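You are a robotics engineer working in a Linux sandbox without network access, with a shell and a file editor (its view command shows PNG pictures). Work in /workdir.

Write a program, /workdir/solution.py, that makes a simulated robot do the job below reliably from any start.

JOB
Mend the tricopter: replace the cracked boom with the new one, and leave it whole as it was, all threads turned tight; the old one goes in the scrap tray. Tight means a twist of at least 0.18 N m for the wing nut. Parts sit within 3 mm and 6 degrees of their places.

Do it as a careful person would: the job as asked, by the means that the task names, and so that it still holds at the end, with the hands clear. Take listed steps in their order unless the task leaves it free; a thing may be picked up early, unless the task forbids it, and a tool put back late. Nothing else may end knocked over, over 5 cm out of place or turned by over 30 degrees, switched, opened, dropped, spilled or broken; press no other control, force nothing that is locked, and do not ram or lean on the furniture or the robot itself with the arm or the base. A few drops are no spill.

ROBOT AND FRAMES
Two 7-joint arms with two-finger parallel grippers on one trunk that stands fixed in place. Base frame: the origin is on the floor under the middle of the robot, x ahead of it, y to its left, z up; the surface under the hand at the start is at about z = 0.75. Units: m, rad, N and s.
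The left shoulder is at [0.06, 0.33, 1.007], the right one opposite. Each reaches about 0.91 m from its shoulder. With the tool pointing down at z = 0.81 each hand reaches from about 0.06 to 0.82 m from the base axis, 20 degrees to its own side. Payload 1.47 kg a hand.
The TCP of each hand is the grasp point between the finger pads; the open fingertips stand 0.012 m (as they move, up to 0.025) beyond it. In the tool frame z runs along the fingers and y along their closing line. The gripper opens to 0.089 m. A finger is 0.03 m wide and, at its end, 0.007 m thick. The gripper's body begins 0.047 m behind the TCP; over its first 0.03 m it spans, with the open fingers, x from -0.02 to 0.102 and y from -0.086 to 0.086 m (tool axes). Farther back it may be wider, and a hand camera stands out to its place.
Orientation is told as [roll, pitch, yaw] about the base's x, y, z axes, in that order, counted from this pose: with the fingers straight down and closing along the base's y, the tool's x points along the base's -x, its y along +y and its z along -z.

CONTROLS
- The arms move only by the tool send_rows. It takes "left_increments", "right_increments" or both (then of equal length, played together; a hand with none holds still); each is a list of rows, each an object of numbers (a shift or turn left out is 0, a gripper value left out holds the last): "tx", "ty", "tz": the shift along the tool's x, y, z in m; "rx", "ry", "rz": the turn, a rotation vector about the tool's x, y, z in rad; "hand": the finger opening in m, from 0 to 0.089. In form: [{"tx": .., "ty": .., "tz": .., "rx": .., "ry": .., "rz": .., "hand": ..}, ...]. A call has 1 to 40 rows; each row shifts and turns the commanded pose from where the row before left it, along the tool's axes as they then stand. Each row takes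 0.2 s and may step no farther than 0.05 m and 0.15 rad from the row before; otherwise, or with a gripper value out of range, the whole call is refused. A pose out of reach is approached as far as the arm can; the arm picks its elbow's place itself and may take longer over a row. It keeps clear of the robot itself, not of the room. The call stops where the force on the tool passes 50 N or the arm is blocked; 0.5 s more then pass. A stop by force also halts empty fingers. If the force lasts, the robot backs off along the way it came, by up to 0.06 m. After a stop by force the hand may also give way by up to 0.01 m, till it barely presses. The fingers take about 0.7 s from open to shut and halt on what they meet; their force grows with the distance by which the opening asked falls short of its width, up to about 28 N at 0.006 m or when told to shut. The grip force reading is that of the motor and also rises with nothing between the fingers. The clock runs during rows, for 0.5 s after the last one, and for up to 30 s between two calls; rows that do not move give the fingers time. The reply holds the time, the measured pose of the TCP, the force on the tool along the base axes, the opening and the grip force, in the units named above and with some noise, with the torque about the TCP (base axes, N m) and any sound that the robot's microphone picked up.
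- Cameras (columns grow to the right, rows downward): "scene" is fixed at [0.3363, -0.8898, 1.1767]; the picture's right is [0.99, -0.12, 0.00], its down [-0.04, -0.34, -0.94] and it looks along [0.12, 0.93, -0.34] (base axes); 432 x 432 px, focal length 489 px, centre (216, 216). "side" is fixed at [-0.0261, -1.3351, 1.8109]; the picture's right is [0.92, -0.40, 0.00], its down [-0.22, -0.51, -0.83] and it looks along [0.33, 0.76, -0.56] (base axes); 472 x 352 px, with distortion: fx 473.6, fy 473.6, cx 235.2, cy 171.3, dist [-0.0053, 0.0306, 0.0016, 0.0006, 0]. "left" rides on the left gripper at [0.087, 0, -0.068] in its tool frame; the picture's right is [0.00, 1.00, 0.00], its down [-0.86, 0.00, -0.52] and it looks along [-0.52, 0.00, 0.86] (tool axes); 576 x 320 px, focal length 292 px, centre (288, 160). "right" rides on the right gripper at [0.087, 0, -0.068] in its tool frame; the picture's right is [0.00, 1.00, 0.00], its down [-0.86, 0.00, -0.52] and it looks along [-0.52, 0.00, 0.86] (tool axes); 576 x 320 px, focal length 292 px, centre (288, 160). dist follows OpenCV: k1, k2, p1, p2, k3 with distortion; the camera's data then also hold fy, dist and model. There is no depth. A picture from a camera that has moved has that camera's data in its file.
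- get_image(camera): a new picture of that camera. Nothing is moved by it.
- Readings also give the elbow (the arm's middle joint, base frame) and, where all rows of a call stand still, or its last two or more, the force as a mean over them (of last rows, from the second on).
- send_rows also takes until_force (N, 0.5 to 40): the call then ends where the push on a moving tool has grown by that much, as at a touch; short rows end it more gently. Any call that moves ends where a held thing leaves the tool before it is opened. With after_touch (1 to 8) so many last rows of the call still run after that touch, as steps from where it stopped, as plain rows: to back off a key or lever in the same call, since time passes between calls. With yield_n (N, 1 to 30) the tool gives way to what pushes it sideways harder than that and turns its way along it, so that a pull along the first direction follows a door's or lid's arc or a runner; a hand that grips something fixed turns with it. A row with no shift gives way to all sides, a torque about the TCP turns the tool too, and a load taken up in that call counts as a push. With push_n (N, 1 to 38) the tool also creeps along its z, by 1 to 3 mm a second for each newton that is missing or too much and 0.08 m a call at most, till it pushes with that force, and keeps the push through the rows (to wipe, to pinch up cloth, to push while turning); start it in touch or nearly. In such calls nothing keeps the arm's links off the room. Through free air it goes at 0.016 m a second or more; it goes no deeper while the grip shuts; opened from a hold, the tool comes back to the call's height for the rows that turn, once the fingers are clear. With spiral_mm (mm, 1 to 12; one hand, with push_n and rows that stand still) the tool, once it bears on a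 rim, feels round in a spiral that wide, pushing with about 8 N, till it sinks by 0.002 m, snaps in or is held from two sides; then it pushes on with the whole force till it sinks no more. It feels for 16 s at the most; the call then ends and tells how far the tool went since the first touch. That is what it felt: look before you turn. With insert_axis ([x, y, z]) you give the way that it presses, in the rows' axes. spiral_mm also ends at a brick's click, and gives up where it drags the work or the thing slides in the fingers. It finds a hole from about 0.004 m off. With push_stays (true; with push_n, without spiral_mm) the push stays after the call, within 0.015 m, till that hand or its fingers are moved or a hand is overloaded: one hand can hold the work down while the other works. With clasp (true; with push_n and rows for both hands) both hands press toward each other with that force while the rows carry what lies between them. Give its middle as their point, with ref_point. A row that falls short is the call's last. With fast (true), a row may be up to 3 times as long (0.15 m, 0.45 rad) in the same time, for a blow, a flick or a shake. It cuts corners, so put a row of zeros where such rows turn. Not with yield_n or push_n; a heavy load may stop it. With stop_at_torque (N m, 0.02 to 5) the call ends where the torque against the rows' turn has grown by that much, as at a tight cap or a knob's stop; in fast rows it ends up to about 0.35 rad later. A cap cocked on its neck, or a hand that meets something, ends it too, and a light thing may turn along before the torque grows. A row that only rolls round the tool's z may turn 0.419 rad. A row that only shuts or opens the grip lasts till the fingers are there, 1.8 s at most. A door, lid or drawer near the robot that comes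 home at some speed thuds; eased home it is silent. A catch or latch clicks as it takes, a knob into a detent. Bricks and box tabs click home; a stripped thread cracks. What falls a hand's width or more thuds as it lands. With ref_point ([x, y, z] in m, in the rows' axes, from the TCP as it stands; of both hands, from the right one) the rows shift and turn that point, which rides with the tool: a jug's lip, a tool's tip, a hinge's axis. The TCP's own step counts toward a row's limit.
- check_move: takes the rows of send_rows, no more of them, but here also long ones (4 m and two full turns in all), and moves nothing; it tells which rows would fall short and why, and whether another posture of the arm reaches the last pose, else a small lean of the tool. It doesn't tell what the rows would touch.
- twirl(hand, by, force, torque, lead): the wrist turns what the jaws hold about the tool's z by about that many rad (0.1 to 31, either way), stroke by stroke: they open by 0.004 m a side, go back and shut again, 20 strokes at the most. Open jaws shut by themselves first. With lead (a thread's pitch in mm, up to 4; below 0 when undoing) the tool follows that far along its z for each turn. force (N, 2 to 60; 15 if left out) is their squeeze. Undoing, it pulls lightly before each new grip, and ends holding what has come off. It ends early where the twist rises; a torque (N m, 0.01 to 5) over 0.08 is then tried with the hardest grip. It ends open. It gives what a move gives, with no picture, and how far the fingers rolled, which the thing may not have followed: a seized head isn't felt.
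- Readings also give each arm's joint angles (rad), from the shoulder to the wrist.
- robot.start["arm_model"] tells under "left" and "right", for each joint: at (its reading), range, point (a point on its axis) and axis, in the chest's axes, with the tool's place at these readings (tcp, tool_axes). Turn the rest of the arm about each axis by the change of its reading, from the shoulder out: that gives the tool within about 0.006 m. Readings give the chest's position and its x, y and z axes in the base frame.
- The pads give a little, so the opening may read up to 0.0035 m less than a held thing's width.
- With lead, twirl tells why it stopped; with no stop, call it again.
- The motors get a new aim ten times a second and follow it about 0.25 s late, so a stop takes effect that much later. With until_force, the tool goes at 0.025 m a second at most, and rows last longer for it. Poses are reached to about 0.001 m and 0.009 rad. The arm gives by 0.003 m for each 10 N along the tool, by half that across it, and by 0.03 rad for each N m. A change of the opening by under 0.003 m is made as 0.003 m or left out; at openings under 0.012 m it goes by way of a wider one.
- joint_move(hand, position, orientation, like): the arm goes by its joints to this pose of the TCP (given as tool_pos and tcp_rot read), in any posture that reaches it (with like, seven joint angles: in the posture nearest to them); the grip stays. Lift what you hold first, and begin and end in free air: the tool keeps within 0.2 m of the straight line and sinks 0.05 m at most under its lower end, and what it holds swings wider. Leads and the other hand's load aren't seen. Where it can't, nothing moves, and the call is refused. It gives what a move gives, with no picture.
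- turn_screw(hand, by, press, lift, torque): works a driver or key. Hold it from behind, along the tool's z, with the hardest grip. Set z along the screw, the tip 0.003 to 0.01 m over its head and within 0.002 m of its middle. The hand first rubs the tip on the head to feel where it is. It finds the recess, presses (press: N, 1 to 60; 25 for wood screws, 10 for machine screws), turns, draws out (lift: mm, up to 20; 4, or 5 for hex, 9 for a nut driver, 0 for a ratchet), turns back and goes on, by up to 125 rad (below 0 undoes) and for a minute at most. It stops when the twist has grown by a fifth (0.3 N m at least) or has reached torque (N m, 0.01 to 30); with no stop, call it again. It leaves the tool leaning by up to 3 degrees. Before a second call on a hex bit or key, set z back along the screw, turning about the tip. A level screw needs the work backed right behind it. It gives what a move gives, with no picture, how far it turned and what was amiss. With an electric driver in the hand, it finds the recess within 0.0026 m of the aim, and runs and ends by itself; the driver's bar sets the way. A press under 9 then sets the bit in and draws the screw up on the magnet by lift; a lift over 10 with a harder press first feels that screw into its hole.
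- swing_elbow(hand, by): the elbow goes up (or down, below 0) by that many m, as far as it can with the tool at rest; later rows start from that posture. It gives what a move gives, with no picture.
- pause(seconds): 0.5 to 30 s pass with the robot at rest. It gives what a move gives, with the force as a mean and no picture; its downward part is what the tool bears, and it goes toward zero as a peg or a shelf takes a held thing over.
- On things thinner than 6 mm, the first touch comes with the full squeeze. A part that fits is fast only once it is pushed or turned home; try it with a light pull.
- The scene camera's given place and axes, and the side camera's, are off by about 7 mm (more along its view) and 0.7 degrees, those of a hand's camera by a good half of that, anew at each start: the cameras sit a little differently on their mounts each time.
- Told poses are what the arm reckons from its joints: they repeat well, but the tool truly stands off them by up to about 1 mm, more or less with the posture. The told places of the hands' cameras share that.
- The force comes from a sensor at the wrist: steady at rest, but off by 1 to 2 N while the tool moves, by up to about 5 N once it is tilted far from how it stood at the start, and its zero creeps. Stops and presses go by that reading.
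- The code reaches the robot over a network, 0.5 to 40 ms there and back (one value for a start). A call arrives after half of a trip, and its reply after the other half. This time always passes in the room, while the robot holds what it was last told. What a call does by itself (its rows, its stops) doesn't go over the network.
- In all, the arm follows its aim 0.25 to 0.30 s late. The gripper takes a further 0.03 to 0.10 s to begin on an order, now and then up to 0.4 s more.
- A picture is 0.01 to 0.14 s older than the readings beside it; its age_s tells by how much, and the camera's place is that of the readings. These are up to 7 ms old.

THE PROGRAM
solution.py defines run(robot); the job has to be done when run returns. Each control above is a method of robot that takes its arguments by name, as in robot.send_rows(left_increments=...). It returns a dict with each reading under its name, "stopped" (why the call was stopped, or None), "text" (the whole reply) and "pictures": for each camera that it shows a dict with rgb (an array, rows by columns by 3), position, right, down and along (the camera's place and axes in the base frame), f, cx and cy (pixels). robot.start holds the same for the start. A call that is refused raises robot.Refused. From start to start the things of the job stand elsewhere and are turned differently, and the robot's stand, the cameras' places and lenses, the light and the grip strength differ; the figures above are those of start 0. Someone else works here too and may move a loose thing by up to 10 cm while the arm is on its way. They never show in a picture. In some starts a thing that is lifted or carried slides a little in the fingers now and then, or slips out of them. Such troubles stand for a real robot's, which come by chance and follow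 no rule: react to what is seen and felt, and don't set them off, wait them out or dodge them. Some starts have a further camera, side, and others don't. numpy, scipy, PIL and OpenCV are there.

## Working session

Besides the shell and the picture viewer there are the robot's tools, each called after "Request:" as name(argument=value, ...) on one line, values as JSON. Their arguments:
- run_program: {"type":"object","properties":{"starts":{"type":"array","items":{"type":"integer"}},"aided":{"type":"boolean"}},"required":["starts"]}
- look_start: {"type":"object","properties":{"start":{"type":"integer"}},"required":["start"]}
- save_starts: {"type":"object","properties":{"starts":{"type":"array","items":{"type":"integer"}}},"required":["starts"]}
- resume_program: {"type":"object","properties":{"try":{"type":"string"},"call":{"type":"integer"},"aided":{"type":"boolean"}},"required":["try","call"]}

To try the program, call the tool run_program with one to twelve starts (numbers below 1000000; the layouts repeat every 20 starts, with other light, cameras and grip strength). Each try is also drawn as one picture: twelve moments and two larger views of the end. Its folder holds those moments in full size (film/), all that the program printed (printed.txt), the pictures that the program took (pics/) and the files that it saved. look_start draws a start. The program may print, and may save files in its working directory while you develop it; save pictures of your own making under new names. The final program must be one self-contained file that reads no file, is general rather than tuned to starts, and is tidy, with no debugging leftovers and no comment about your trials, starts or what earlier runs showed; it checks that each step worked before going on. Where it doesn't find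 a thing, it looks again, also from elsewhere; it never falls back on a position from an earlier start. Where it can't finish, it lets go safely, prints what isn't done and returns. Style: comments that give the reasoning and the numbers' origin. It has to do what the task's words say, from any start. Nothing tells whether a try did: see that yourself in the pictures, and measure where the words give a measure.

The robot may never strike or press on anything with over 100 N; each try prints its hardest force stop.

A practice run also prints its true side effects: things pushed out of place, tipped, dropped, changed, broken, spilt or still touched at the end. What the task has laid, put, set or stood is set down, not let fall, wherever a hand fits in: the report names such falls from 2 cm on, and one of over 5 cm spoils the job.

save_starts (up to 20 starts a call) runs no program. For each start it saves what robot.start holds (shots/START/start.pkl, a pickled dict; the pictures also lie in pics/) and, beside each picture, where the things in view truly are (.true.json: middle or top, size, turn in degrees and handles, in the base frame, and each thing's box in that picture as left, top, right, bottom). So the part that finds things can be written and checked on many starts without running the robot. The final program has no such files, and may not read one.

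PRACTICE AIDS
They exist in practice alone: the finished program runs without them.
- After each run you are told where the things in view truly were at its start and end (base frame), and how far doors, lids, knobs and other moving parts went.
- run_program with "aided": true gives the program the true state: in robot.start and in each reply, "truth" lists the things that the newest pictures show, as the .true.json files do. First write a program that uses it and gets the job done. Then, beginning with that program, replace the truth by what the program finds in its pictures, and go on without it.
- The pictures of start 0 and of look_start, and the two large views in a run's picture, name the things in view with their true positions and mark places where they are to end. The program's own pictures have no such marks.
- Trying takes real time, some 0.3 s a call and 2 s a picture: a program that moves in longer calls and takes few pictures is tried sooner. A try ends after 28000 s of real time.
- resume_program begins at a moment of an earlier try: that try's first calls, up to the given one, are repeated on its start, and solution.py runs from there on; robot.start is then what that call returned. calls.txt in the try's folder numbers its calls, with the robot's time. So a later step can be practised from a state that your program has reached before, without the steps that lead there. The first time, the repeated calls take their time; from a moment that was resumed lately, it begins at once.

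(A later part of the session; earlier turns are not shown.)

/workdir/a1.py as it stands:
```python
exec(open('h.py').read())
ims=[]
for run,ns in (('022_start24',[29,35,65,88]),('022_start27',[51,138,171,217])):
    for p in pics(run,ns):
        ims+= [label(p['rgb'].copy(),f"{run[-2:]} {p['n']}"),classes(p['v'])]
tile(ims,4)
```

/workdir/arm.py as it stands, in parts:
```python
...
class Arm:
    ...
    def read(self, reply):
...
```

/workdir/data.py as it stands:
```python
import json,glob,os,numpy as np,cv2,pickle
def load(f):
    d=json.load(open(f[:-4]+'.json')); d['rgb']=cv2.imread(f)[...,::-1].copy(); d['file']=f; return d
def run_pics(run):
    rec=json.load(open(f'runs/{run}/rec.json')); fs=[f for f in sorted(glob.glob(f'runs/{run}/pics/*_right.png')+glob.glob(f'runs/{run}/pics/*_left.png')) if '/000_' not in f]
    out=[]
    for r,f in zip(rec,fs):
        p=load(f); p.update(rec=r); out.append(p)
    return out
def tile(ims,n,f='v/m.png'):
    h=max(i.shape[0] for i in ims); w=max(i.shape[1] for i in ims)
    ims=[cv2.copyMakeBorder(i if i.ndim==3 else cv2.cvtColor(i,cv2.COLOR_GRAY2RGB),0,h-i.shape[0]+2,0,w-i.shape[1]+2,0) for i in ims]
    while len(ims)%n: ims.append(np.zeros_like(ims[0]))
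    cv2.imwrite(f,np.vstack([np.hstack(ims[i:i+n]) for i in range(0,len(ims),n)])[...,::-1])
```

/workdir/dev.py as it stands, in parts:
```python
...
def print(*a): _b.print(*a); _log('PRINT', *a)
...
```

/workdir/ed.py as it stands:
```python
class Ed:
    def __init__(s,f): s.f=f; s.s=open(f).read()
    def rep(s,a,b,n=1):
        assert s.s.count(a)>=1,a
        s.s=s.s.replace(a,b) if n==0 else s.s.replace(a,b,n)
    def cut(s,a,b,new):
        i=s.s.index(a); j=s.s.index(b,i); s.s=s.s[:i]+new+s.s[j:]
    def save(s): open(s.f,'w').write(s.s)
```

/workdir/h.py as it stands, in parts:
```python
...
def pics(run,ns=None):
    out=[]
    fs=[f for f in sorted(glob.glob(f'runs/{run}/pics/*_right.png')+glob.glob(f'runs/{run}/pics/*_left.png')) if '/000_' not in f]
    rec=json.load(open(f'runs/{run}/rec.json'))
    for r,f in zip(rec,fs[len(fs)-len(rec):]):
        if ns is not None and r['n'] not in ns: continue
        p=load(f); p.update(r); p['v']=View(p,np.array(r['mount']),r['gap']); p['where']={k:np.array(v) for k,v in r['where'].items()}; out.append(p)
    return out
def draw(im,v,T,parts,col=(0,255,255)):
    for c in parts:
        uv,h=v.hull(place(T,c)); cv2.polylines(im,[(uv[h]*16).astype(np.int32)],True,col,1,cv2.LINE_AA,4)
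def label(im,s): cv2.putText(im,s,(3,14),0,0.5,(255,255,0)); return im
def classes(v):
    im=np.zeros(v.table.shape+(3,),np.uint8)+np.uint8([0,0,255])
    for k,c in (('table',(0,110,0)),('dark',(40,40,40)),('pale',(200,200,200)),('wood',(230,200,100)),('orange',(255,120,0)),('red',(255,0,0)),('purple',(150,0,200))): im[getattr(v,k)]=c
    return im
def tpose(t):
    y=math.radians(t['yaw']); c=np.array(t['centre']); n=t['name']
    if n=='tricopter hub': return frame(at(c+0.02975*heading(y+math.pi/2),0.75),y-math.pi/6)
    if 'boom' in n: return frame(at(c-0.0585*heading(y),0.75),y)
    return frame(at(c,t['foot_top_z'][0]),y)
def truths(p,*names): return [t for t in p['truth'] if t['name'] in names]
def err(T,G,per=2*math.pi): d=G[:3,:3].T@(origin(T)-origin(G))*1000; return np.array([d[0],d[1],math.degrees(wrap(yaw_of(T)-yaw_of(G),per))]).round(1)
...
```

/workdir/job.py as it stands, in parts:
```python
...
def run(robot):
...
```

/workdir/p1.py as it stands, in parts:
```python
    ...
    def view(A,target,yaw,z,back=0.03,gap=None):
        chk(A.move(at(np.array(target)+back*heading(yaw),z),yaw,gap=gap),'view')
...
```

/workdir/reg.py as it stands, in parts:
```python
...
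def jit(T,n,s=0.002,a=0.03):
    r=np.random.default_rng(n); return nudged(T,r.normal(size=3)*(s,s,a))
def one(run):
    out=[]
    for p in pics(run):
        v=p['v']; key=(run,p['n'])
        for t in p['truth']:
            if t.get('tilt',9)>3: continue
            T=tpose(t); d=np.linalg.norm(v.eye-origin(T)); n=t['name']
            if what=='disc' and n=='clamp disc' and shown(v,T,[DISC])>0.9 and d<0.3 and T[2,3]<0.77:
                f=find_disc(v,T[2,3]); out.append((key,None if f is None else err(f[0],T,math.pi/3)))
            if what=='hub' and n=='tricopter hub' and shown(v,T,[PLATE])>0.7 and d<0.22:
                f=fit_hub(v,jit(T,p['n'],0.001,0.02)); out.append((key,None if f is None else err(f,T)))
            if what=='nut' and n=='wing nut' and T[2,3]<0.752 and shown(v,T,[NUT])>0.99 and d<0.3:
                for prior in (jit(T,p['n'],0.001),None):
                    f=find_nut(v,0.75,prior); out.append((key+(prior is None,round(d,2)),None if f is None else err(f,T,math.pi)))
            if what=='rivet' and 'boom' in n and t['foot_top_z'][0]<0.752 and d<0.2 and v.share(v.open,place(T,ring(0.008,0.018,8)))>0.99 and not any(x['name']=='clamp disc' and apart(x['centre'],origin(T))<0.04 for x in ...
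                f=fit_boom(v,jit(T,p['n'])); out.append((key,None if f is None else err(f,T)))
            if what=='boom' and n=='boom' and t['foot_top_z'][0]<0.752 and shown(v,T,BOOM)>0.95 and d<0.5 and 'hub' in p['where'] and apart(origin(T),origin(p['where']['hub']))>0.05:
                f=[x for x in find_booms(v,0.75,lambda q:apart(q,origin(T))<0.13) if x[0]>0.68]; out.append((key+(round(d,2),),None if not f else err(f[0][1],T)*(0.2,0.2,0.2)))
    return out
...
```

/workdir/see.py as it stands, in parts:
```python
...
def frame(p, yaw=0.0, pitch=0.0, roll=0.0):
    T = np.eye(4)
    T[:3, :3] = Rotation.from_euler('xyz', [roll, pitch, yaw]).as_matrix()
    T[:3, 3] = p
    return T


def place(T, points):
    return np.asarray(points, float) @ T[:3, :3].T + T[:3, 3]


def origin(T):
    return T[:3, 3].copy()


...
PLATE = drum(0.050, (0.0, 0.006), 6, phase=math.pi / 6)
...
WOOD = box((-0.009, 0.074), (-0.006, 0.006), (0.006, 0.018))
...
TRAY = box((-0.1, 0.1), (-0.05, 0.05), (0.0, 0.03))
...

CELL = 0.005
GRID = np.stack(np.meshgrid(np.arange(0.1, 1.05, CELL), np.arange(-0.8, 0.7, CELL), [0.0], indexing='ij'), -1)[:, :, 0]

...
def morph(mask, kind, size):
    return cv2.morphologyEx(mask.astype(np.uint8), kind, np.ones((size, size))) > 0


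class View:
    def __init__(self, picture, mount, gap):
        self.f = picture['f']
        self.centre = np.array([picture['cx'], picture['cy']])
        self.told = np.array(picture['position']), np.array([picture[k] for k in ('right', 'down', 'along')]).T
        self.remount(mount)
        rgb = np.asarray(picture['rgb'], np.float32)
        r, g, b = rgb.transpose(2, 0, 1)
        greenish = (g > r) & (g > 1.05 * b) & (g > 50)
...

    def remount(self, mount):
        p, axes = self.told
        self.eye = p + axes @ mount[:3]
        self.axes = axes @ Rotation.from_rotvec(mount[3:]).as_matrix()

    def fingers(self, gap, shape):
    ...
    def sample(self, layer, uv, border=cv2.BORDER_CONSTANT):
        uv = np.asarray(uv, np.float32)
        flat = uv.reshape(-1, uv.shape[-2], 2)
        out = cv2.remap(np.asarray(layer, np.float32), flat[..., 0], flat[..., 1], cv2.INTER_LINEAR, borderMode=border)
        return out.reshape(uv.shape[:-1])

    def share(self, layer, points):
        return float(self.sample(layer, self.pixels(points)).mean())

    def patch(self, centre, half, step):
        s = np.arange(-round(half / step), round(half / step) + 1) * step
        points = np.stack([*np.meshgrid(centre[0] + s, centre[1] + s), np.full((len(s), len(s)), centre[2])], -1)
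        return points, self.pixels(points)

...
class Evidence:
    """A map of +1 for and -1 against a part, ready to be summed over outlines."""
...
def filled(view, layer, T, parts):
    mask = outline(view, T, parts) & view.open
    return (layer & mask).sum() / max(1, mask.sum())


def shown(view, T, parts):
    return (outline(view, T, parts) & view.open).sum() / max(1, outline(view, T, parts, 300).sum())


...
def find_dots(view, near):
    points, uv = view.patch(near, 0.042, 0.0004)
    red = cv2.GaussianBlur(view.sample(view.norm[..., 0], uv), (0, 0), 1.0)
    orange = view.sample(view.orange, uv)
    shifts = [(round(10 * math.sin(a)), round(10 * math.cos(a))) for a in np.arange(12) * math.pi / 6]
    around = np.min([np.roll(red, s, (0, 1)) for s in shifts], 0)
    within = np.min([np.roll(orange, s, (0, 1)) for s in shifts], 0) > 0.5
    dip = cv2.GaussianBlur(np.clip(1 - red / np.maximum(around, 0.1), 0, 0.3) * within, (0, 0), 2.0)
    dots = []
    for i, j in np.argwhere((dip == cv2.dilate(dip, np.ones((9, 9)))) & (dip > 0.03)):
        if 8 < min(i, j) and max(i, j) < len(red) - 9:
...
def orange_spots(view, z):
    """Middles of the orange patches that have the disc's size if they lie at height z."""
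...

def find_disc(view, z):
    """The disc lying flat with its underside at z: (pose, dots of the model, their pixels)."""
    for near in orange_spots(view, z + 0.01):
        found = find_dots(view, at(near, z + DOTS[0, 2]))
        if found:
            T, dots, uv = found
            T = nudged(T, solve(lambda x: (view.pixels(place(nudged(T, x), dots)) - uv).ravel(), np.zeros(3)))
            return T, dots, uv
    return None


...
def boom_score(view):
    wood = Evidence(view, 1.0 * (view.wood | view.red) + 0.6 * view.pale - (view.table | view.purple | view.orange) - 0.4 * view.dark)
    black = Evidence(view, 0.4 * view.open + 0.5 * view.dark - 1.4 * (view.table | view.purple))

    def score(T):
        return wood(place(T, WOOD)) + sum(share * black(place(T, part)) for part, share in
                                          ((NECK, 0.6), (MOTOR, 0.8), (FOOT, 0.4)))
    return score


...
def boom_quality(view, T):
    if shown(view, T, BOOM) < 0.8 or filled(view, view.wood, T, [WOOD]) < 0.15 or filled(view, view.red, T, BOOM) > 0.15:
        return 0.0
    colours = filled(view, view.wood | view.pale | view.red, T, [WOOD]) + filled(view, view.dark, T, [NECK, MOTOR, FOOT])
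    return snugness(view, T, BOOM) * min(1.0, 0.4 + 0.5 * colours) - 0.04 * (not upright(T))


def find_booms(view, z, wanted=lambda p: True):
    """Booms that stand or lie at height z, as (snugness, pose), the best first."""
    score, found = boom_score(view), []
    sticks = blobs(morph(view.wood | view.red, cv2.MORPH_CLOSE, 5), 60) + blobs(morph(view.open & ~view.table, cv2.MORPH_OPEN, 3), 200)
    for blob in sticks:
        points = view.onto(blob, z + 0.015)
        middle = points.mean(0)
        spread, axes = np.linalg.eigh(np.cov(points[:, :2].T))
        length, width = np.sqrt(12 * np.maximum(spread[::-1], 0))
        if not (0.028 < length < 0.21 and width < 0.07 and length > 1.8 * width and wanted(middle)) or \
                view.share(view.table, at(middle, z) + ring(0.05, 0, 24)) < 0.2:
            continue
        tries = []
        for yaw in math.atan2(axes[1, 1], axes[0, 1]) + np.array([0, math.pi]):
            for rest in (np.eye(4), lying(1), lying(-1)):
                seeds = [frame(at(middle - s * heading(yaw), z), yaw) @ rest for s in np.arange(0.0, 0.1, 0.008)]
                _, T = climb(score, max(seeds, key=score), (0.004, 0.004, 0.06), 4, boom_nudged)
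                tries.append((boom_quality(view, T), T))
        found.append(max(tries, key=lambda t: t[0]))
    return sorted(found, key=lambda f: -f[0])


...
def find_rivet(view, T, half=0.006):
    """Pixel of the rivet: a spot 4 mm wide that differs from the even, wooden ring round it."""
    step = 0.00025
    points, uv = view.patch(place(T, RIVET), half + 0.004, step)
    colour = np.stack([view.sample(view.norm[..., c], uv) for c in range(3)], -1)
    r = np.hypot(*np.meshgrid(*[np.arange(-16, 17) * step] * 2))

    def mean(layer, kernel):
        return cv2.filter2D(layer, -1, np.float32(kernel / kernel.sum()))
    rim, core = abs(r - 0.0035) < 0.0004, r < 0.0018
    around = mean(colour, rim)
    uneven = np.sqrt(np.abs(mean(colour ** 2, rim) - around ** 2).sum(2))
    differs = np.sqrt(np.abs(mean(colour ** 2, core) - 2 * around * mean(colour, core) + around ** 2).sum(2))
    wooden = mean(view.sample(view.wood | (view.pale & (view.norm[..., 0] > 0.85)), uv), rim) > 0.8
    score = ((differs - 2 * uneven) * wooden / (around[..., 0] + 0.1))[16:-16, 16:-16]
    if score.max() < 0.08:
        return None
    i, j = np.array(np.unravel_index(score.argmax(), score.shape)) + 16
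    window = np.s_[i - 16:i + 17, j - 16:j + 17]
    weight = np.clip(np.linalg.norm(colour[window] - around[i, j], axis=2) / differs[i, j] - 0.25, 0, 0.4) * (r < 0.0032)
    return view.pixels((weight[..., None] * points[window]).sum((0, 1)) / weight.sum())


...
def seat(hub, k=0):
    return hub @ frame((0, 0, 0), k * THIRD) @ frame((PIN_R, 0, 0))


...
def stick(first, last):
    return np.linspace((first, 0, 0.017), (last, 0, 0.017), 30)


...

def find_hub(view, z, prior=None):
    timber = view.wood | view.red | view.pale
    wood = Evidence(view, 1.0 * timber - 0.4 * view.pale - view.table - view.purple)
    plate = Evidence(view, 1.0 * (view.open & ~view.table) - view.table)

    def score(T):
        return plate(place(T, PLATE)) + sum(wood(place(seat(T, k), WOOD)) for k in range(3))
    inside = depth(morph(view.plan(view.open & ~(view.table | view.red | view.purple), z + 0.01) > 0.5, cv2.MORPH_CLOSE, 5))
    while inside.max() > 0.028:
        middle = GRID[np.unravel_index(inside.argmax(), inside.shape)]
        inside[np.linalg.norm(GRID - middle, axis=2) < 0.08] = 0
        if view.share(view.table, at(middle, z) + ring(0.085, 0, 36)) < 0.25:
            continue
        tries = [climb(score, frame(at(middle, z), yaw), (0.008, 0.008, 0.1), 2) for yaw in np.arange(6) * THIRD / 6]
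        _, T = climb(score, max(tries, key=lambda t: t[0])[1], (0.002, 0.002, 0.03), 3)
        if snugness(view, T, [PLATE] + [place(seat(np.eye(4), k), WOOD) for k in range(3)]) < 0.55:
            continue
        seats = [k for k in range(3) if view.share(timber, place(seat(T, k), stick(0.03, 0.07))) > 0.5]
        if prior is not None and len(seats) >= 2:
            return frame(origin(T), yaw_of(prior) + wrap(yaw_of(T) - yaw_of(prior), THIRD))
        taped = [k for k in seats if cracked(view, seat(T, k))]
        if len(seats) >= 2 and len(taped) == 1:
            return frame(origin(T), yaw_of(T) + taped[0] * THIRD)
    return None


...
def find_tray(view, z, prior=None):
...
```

```bash
cd /workdir && cat > a3.py <<'E'
from ed import Ed
e=Ed('see.py')
e.cut("class View:","    def remount(self, mount):",'''def local_mean(layer, mask, sigma, default):
    def spread(a):
        small = cv2.GaussianBlur(cv2.resize(np.float32(a), None, fx=0.125, fy=0.125, interpolation=cv2.INTER_AREA), (0, 0), sigma / 8)
        return cv2.resize(small, layer.shape[::-1])
    return (spread(layer * mask) + 0.01 * default) / (spread(mask) + 0.01)


class View:
    def __init__(self, picture, mount, gap):
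        self.f = picture['f']
        self.centre = np.array([picture['cx'], picture['cy']])
        self.told = np.array(picture['position']), np.array([picture[k] for k in ('right', 'down', 'along')]).T
        self.remount(mount)
        rgb = np.array(picture['rgb'], np.float32)
        self.open = ~self.fingers(gap, rgb.shape[:2])
        r, g, b = rgb.transpose(2, 0, 1)
        greenish = (g > r) & (g > 1.05 * b) & (g > 50) & (g < CLIPPED)
        tint = np.median(rgb[greenish] / g[greenish, None], 0) if greenish.sum() > 2000 else np.float32([0.87, 1.0, 0.81])
        blown = r >= CLIPPED
        self.glare = np.minimum(r, g) >= CLIPPED
        g[:] = np.where((g >= CLIPPED) & ~blown, np.maximum(g, r / tint[0]), g)
        cloth = (abs(r - tint[0] * g) < 0.06 * g) & (abs(b - tint[2] * g) < 0.06 * g) & (g > 50) & self.open
        light = local_mean(g, cloth, 40, np.median(g[cloth]) if cloth.any() else 155)
        self.norm = rgb / (light[..., None] * tint * np.float32([1.2, 1.0, 1.09]))
        r, g, b = cv2.GaussianBlur(self.norm, (0, 0), 0.7).transpose(2, 0, 1) + 0.01
        yellowish = blown & (b < 0.85 * g)
        r = np.where(blown, np.maximum(r, g), r)
        sat, hue = (r - b) / r, (g - b) / np.maximum(r - b, 1e-3)
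        green = (g - r) / np.maximum(g, 0.3) / 0.167
        self.table = (green > 0.55) & (abs(b / g - 0.917) < 0.1) & (g > 0.33) & self.open
        vivid = (r - b > 0.1) | yellowish
        self.wood = (vivid & (sat > 0.2) & (hue > 0.46) & (hue < 0.95)) | (yellowish & (g > 0.9))
        self.red = vivid & (sat > 0.42) & (hue <= 0.04 + 0.2 * sat)
        self.orange = (vivid & (sat > 0.42) & (hue <= 0.46) | yellowish & (g < 1.1)) & ~self.red
        self.purple = (b > 1.35 * g) & (r > 1.1 * g) & (b > 0.3)
        plain = ~(self.table | vivid | self.purple | self.glare) & self.open
        self.dark = plain & (g < 0.6)
        self.pale = plain & (g > 0.45) & (abs(green) < 0.55)
        self.timber = self.wood | self.glare

''')
e.rep("CELL = 0.005\n","CLIPPED = 249\nCELL = 0.005\n")
e.rep("red = cv2.GaussianBlur(view.sample(view.norm[..., 0], uv), (0, 0), 1.0)","red = cv2.GaussianBlur(view.sample(view.norm[..., 0] + view.norm[..., 1], uv), (0, 0), 1.0)")
e.rep('''def find_disc(view, z):''','''def find_disc(view, z, prior=None):''')
e.rep("for near in orange_spots(view, z + 0.01):","for near in orange_spots(view, z + 0.01) + ([] if prior is None else [origin(prior)]):")
e.rep("1.0 * (view.wood | view.red) + 0.6 * view.pale - (view.table | view.purple | view.orange) - 0.4","1.0 * (view.timber | view.red) + 0.6 * view.pale - (view.table | view.purple | view.orange & ~view.wood) - 0.4")
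e.rep("filled(view, view.wood, T, [WOOD]) < 0.15","filled(view, view.timber, T, [WOOD]) < 0.15")
e.rep("filled(view, view.wood | view.pale | view.red, T, [WOOD])","filled(view, view.timber | view.pale | view.red, T, [WOOD])")
e.rep("morph(view.wood | view.red, cv2.MORPH_CLOSE, 5)","morph(view.timber | view.red, cv2.MORPH_CLOSE, 5)")
e.rep("view.sample(view.wood | (view.pale & (view.norm[..., 0] > 0.85)), uv)","view.sample(view.timber | (view.pale & (view.norm[..., 0] > 0.85)), uv)")
e.rep("timber = view.wood | view.red | view.pale","timber = view.timber | view.red | view.pale")
e.save()
e=Ed('h.py'); e.rep("('purple',(150,0,200))","('purple',(150,0,200)),('glare',(255,255,255))"); e.save()
e=Ed('reg.py'); e.rep("f=find_disc(v,T[2,3]);","f=find_disc(v,T[2,3],*([] if os.environ.get('OLD') else [jit(T,p['n'])]));"); e.save()
E
python3 a3.py && python3 a1.py; export OMP_NUM_THREADS=1; for w in disc hub nut rivet boom; do python3 reg.py $w | cut -c1-600; done
```

```text
disc 317 missed 2 rms [0.5 0.5 0.4] p99 [5.2 5.8 2.1]
missed: ['022:26 13', '022:28 15']
bad: [('021:10 11', [-2.6, -1.8, 0.8]), ('021:10 13', [-2.7, -1.9, 0.9]), ('021:2 11', [-2.6, -0.7, -0.6]), ('021:2 16', [0.3, 3.0, 0.2]), ('021:2 19', [2.9, -0.3, 1.6]), ('021:2 22', [0.5, -3.3, 0.1]), ('021:2 25', [1.6, -3.1, -0.1]), ('021:2 29', [0.2, 4.7, -0.1]), ('021:2 31', [0.5, 4.3, 0.4]), ('021:2 34', [-5.1, 0.3, -0.2]), ('021:2 37', [-1.5, -5.8, 0.0]), ('021:2 40', [4.4, -3.0, -0.1])]
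hub 301 missed 26 rms [0.6 0.6 0.3] p99 [4.5 5.7 2. ]
missed: ['021:2 13', '021:2 16', '021:2 19', '021:2 22', '022:20 12', '022:20 15', '022:21 13', '022:23 15', '022:24 13', '022:29 16', '022:29 22', '022:32 12', '022:33 13', '022:33 18', '022:33 24', '022:33 33', '022:33 36', '022:33 42', '022:33 224', '022:33 234', '022:33 261', '022:34 13', '022:34 16', '022:34 22', '022:34 213', '022:34 260']
bad: [('021:10 13', [-1.0, -3.6, 0.9]), ('021:10 16', [-2.5, 0.1, 0.8]), ('021:2 31', [-1.4, 3.8, -0.0]), ('021:2 34', [-4.3, -3.2, -0.3]), ('021:2 37', [2.4, -6.4, 0.0]), ('021:2 40', [6.2, -0.2, -0.0]), ('022:20 18', [4.9, 1.4, 0.4]), ('022:20 21', [3.2, -6.4, 0.2]), ('022:20 30', [-2.3, 3.3, 0.1]), ('022:20 33', [-4.1, -1.7, 0.3]), ('022:20 36', [0.8, -3.6, 0.3]), ('022:20 39', [3.1, 1.1, 0.2])]
nut 104 missed 2 rms [0.5 0.5 0.4] p99 [4.2 2.9 3.2]
missed: ['022:23 109 False 0.27', '022:23 109 True 0.27']
bad: [('022:27 141 False 0.28', [-4.3, 2.9, 2.5]), ('022:27 141 True 0.28', [-4.2, 2.9, 2.6]), ('022:27 144 False 0.28', [-3.2, 2.4, 2.8]), ('022:27 144 True 0.28', [-3.2, 2.4, 2.5]), ('022:27 190 False 0.29', [-2.7, 2.3, 2.7]), ('022:27 190 True 0.29', [-2.6, 2.3, 2.6])]
rivet 108 missed 0 rms [0.5 0.5 0.4] p99 [3.5 6.  2.1]
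missed: []
bad: [('022:21 130', [-2.3, -2.8, -0.4]), ('022:21 133', [-0.5, -2.6, -0.3]), ('022:23 129', [-0.9, 6.1, 0.0]), ('022:23 133', [-0.7, 6.2, -0.6]), ('022:28 133', [2.8, 3.0, -0.1]), ('022:28 137', [2.4, 2.9, -0.3]), ('022:34 128', [3.6, 4.2, -0.3]), ('022:34 131', [3.5, 3.9, -0.6])]
boom 26 missed 1 rms [0.16 0.16 0.08] p99 [1.  2.  0.6]
missed: ['022:24 88 0.31']
bad: []
```

View /workdir/v/m.png

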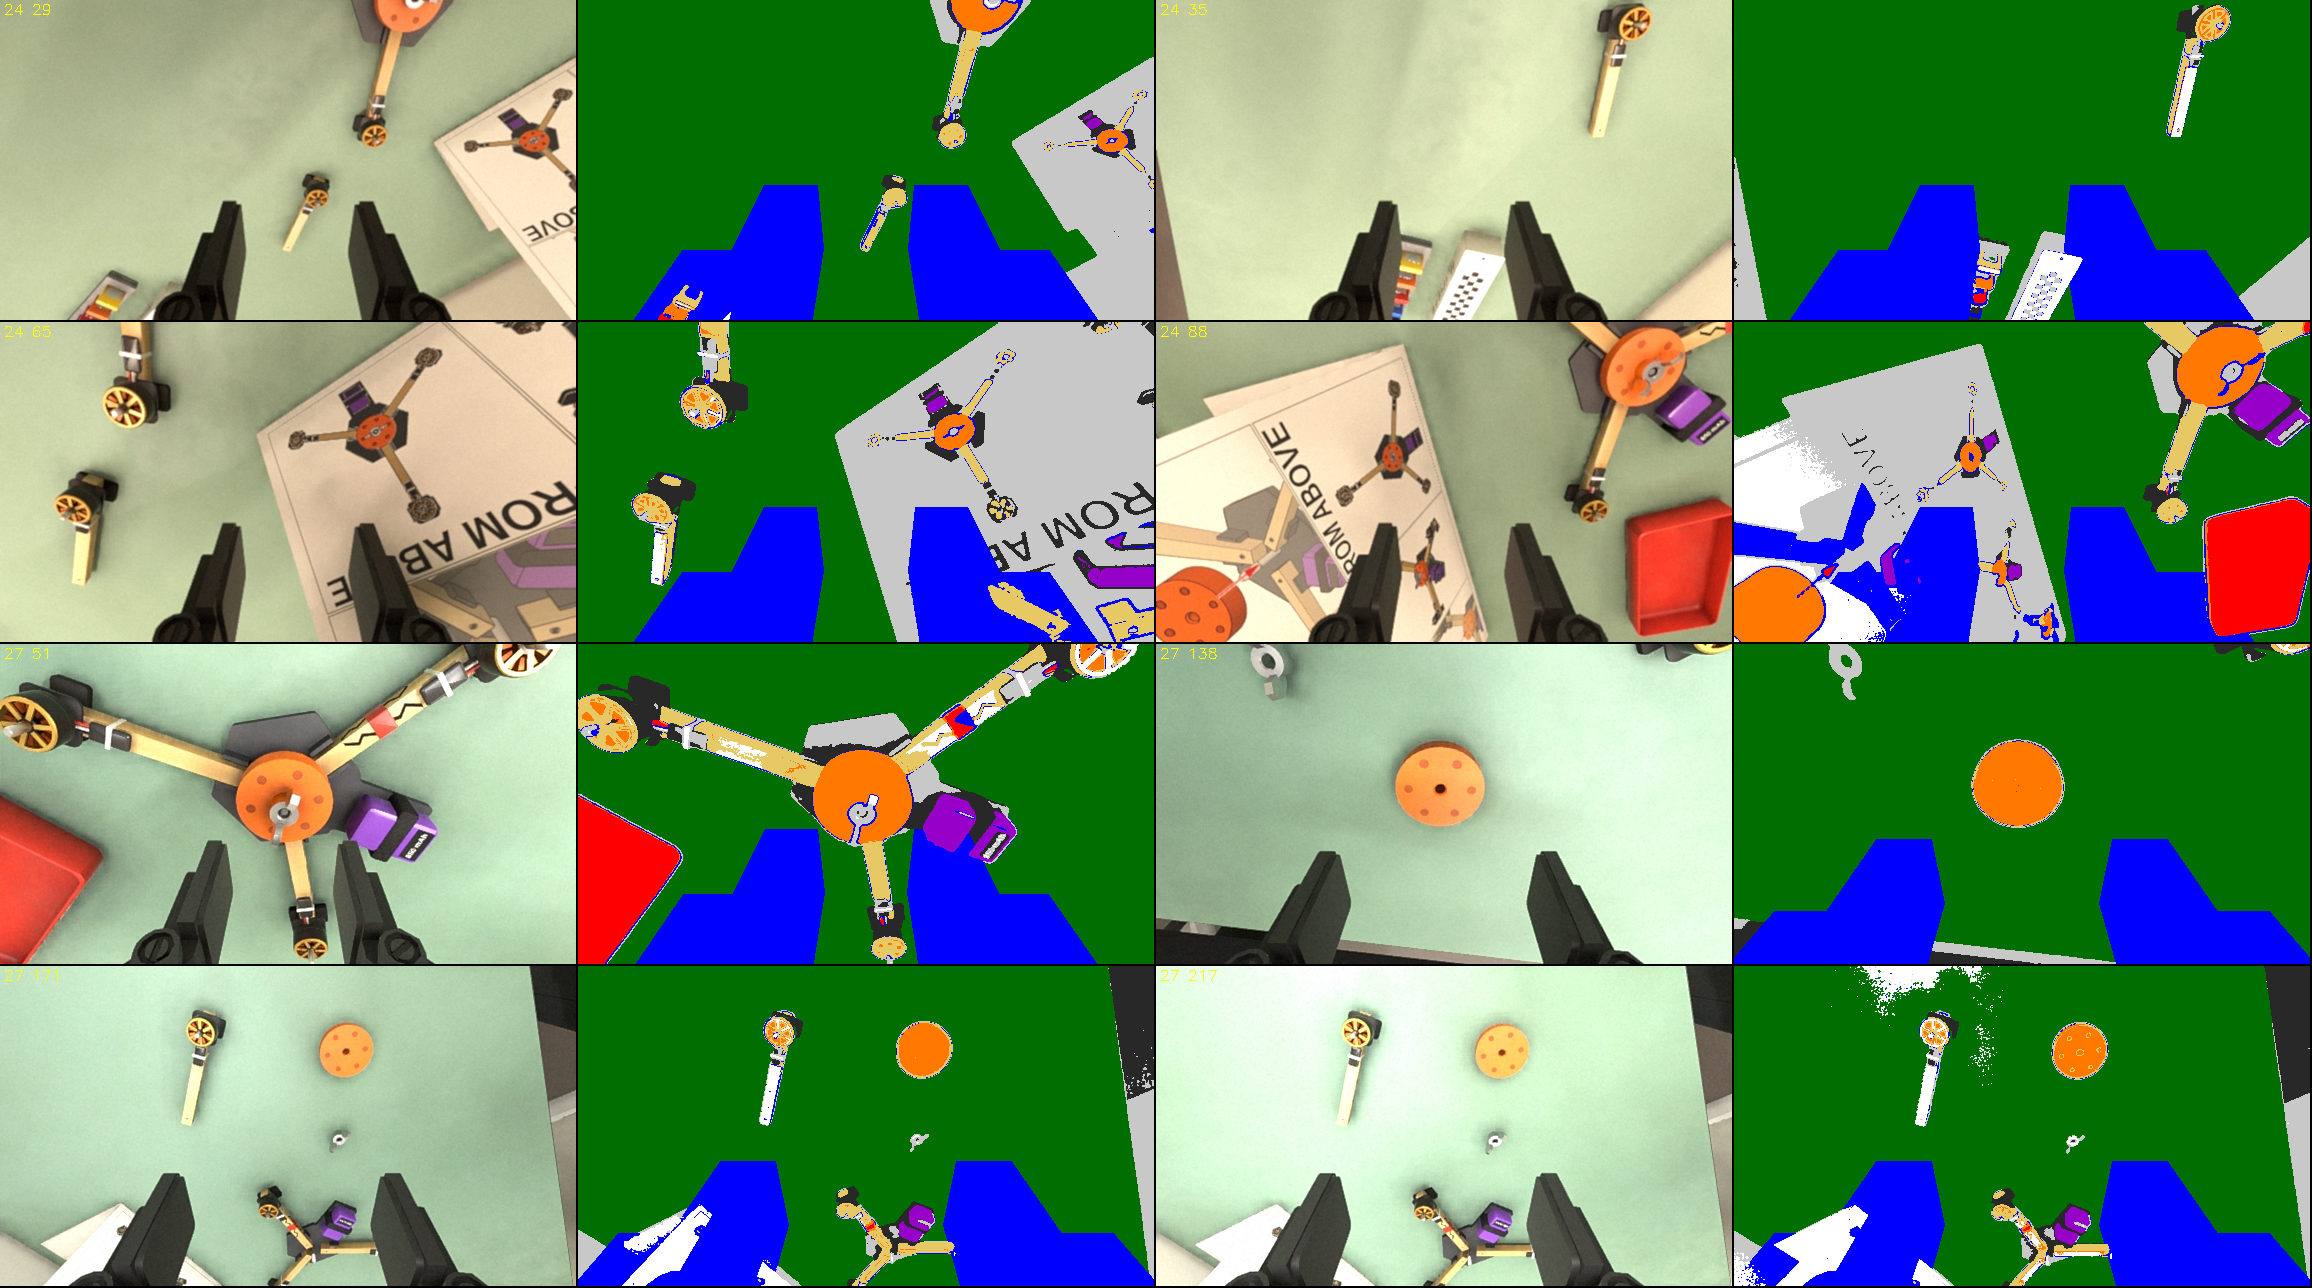

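```bash
cd /workdir && cp job.py job_v2.py && cat > a4.py <<'E'
from ed import Ed
e=Ed('see.py')
e.rep("& (g > 0.33) & self.open","& (g > 0.33)")
e.rep("self.red = vivid & (sat > 0.42) & (hue <= 0.04 + 0.2 * sat)","self.red = vivid & ((sat > 0.42) | blown & (sat > 0.25)) & (hue <= 0.04 + 0.2 * sat)")
e.rep('''    def patch(self, centre''','''    def on_table(self, points):
        return self.share(self.table & self.open, points) / max(0.25, self.share(self.open, points))

    def patch(self, centre''')
e.rep('''        seats = [k for k in range(3) if view.share(timber, place(seat(T, k), stick(0.03, 0.07))) > 0.5]
''','''        flanks = np.vstack([stick(0.04, 0.07) + (0, y, -0.005) for y in (-0.018, 0.018)])
        seats = [k for k in range(3) if view.share(timber, place(seat(T, k), stick(0.03, 0.07))) > 0.5
                 and view.on_table(place(seat(T, k), flanks)) > 0.3]
''')
e.save()
E
python3 a4.py; cat t10.py | head -40; cat > a5.py <<'E'
exec(open('h.py').read())
import multiprocessing as mp
def one(i):
    S=pickle.load(open(f'shots/{i}/start.pkl','rb'))
    tr=json.load(open(glob.glob(f'shots/{i}/pics/*scene.true.json')[0])); tr=tr if isinstance(tr,list) else tr['things']
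    G={t['name']:tpose(t) for t in tr if t['name'] in('tricopter hub','scrap tray','boom')}; out=[]
    for side in('right','left'):
        v=View(S['pictures'][side],np.zeros(6),0.089)
        T=find_hub(v,0.75); out.append((i,side,'hub',None if T is None else err(T,G['tricopter hub']),shown(v,G['tricopter hub'],[PLATE])))
        T=find_tray(v,0.75); out.append((i,side,'tray',None if T is None else err(T,G['scrap tray'],math.pi),shown(v,G['scrap tray'],[TRAY])))
    return out
if __name__=='__main__':
    with mp.Pool(2) as P: R=sum(P.map(one,list(range(20))+list(range(100,180))),[])
    for n in('hub','tray'):
        for s in('right','left'):
            r=[x for x in R if x[1]==s and x[2]==n]
            print(n,s,'found',sum(x[3] is not None for x in r),'missed though shown',[x[0] for x in r if x[3] is None and x[4]>0.9],'bad',[(x[0],x[3].tolist()) for x in r if x[3] is not None and (abs(x[3])>(20,20,10)).any()])
E
export OMP_NUM_THREADS=1; python3 a5.py
```

```text
exec(open('/workdir/h.py').read())
import t3
def old():
    for run in t3.RUNS:
        for p in t3.views(run):
            if p['tag'] in('survey','boom','slot','left'):
                p['truth']=p['rec']['truth']; p['side']=p['rec']['side']; m=np.r_[p['v'].told[1].T@(p['v'].eye-p['v'].told[0]),Rotation.from_matrix(p['v'].told[1].T@p['v'].axes).as_rotvec()]; p['v']=View(p,m,p['rec']['gap']); yield p
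for name,P in (('start',startpics()),('017',pics('017_start0')),('old',old())):
    print('\n==',name); tt=[]
    for p in P:
        v=p['v']; H=truths(p,'tricopter hub'); hub=tpose(H[0]) if H else frame((9,9,0))
        G=[(tpose(t),t) for t in truths(p,'boom','cracked boom') if apart(origin(tpose(t)),origin(hub))>0.03]
        t0=time.time(); B=find_booms(v,0.75,lambda q:apart(q,origin(hub))>0.11); tt.append(time.time()-t0); s=''
        for g,t in G:
            m=[(q,T) for q,T in B if apart(place(T,(0.058,0,0)),t['centre'])<0.03]
            sh=shown(v,g,BOOM)
            if m and m[0][0]>0:
                q,T=m[0]; F=fit_boom(v,T) if upright(T) else None
                s+=f" {q:.2f}{'' if upright(T) else 'L'}{err(T if F is None else F,g)}{'' if F is None else 'r'}"
            elif sh>0.85: s+=' MISS'
        s+=''.join(f' F{q:.2f}' for q,T in B if q>0.55 and not any(apart(place(T,(0.058,0,0)),t['centre'])<0.03 for g,t in G))
        if 'L' in s or 'F' in s or 'M' in s or ' 0.6' in s: print(p['n'],s.replace('  ',' ').replace('[ ','['),end=' |')
    print('time',np.max(tt))
for p in startpics():
    if p['side']=='right': T=find_hub(p['v'],0.75); print(None if T is None else np.abs(err(T,tpose(truths(p,'tricopter hub')[0]))).max(),end=' ')
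    T=find_tray(p['v'],0.75); print('t',None if T is None else np.abs(err(T,tpose(truths(p,'scrap tray')[0]),math.pi)).max(),end=' | ')multiprocessing.pool.RemoteTraceback: 
"""
Traceback (most recent call last):
  File "/workdir/a5.py", line 10, in one
    T=find_tray(v,0.75); out.append((i,side,'tray',None if T is None else err(T,G['scrap tray'],math.pi),shown(v,G['scrap tray'],[TRAY])))
                                                                                ~^^^^^^^^^^^^^^
KeyError: 'scrap tray'
"""

The above exception was the direct cause of the following exception:

Traceback (most recent call last):
  File "/workdir/a5.py", line 13, in <module>
    with mp.Pool(2) as P: R=sum(P.map(one,list(range(20))+list(range(100,180))),[])
                                ~~~~~^^^^^^^^^^^^^^^^^^^^^^^^^^^^^^^^^^^^^^^^^^
KeyError: 'scrap tray'
```

```bash
cd /workdir && python3 - <<'E'
from ed import Ed
e=Ed('a5.py'); e.rep("tr=json.load(open(glob.glob(f'shots/{i}/pics/*scene.true.json')[0])); tr=tr if isinstance(tr,list) else tr['things']","tr=sum([(lambda t:t if isinstance(t,list) else t['things'])(json.load(open(f))) for f in glob.glob(f'shots/{i}/pics/*.true.json')],[])")
e.rep("; out=[]\n","; out=[]\n    if len(G)<3: return []\n"); e.save()
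E
export OMP_NUM_THREADS=1; python3 a5.py; cat > a6.py <<'E'
exec(open('h.py').read())
import multiprocessing as mp
def one(run):
    out=[]
    for p in pics(run):
        H=truths(p,'tricopter hub'); v=p['v']
        if 'search' in p['tag'] or 'free_spot' in p['tag'] or p['n']%4==0:
            G=tpose(H[0]) if H else frame((9,9,0))
            T=find_hub(v,0.75,G)
            out.append((run[-2:],p['n'],None if T is None else err(T,G),shown(v,G,[PLATE]) if H else 0))
    return out
if __name__=='__main__':
    with mp.Pool(2) as P: R=sum(P.map(one,[d[5:] for d in glob.glob('runs/022*')]),[])
    print(len(R),'found',sum(x[2] is not None for x in R),'missed',[x[:2] for x in R if x[2] is None and x[3]>0.9],'bad',[(x[:2],x[2].tolist()) for x in R if x[2] is not None and (abs(x[2])>(15,15,10)).any()])
E
python3 a6.py
```

```text
hub right found 93 missed though shown [] bad [(163, [316.1, 534.1, -48.9])]
hub left found 74 missed though shown [0, 13, 19, 112, 113, 130, 143, 159, 163] bad []
tray right found 51 missed though shown [] bad []
tray left found 98 missed though shown [] bad []
179 found 90 missed [('29', 120), ('24', 53), ('33', 196)] bad [(('24', 88), [-252.4, 71.7, 18.6]), (('27', 153), [182.3, 241.1, -53.9]), (('27', 190), [335.2, -422.2, 28.8]), (('27', 199), [183.4, 244.0, -54.8]), (('28', 28), [66.5, 288.4, -52.8])]
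```

```bash
cd /workdir && cat > a7.py <<'E'
exec(open('h.py').read())
ims=[]
S=pickle.load(open('shots/163/start.pkl','rb')); q=dict(S['pictures']['right']); q['v']=View(q,np.zeros(6),0.089); q['n']=163
P=[q]+pics('022_start24',[88])+pics('022_start27',[153,190])+pics('022_start28',[28])
for p in P:
    v=p['v']; T=find_hub(v,0.75,np.eye(4)); im=p['rgb'].copy()
    if T is not None: draw(im,v,T,[PLATE]+[place(seat(np.eye(4),k),WOOD) for k in range(3)])
    ims+=[label(im,str(p['n'])),classes(v)]
tile(ims,4)
E
python3 a7.py
```

```text
(no output)
```

View /workdir/v/m.png

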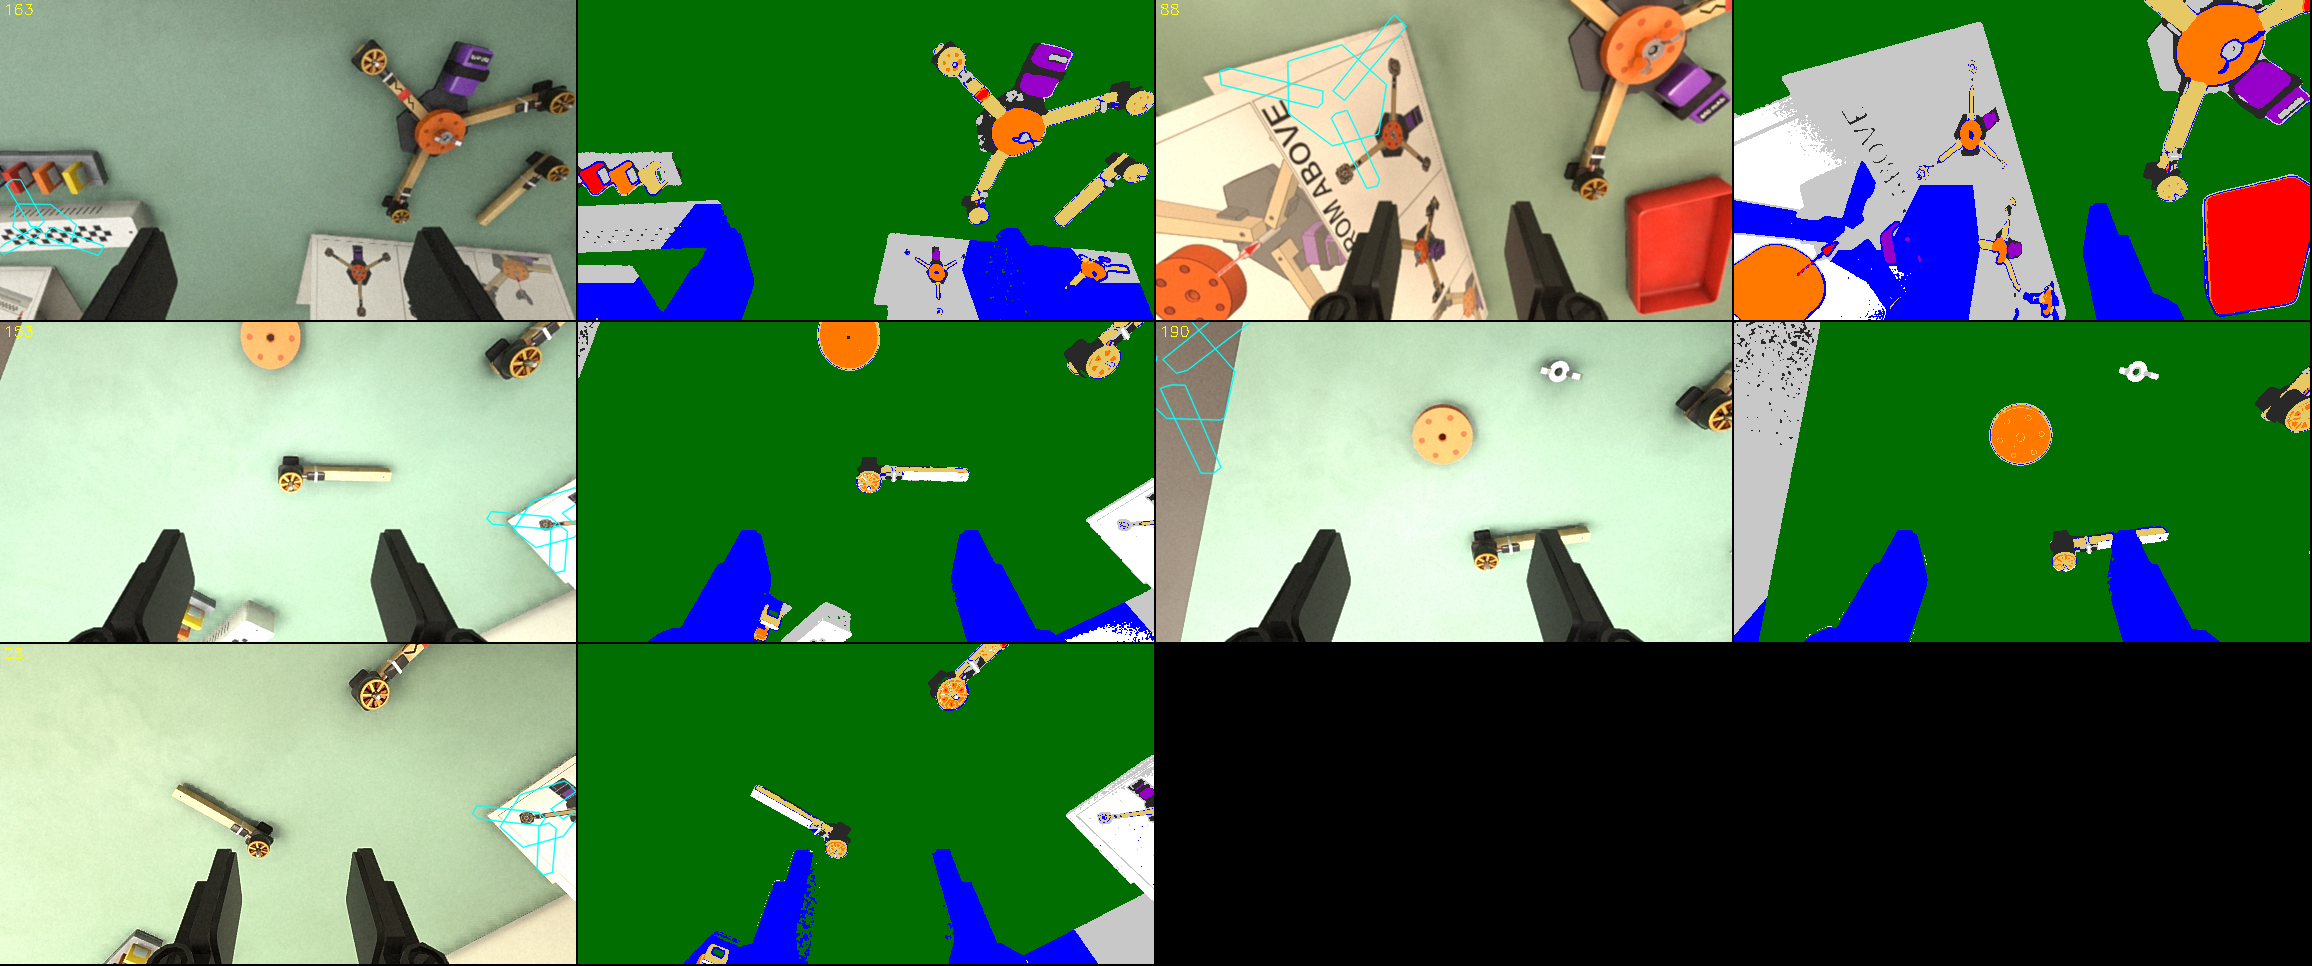

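```bash
cd /workdir && python3 - <<'E'
from ed import Ed
e=Ed('see.py')
e.cut("        flanks = np.vstack([stick","        if prior is not None and len(seats) >= 2:","""        seats = [k for k in range(3) if taken(view, seat(T, k))]
""")
e.rep('''def find_hub(view, z, prior=None):
    timber = view.timber | view.red | view.pale
    wood = Evidence(view, 1.0 * timber - 0.4 * view.pale - view.table - view.purple)''','''def taken(view, T):
    flanks = np.vstack([stick(0.04, 0.07) + (0, y, -0.005) for y in (-0.018, 0.018)])
    return view.share(view.timber | view.red | view.pale, place(T, stick(0.03, 0.07))) > 0.5 and \\
        filled(view, view.wood, T, [WOOD]) > 0.12 and view.on_table(place(T, flanks)) > 0.3


def find_hub(view, z, prior=None):
    wood = Evidence(view, 1.0 * (view.timber | view.red) + 0.6 * view.pale - view.table - view.purple)''')
e.save()
E
export OMP_NUM_THREADS=1; python3 a5.py; python3 a6.py
```

```text
hub right found 93 missed though shown [] bad []
hub left found 73 missed though shown [0, 13, 19, 112, 113, 130, 143, 159, 163] bad []
tray right found 51 missed though shown [] bad []
tray left found 98 missed though shown [] bad []
179 found 85 missed [('29', 120), ('24', 53), ('33', 196)] bad []
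```

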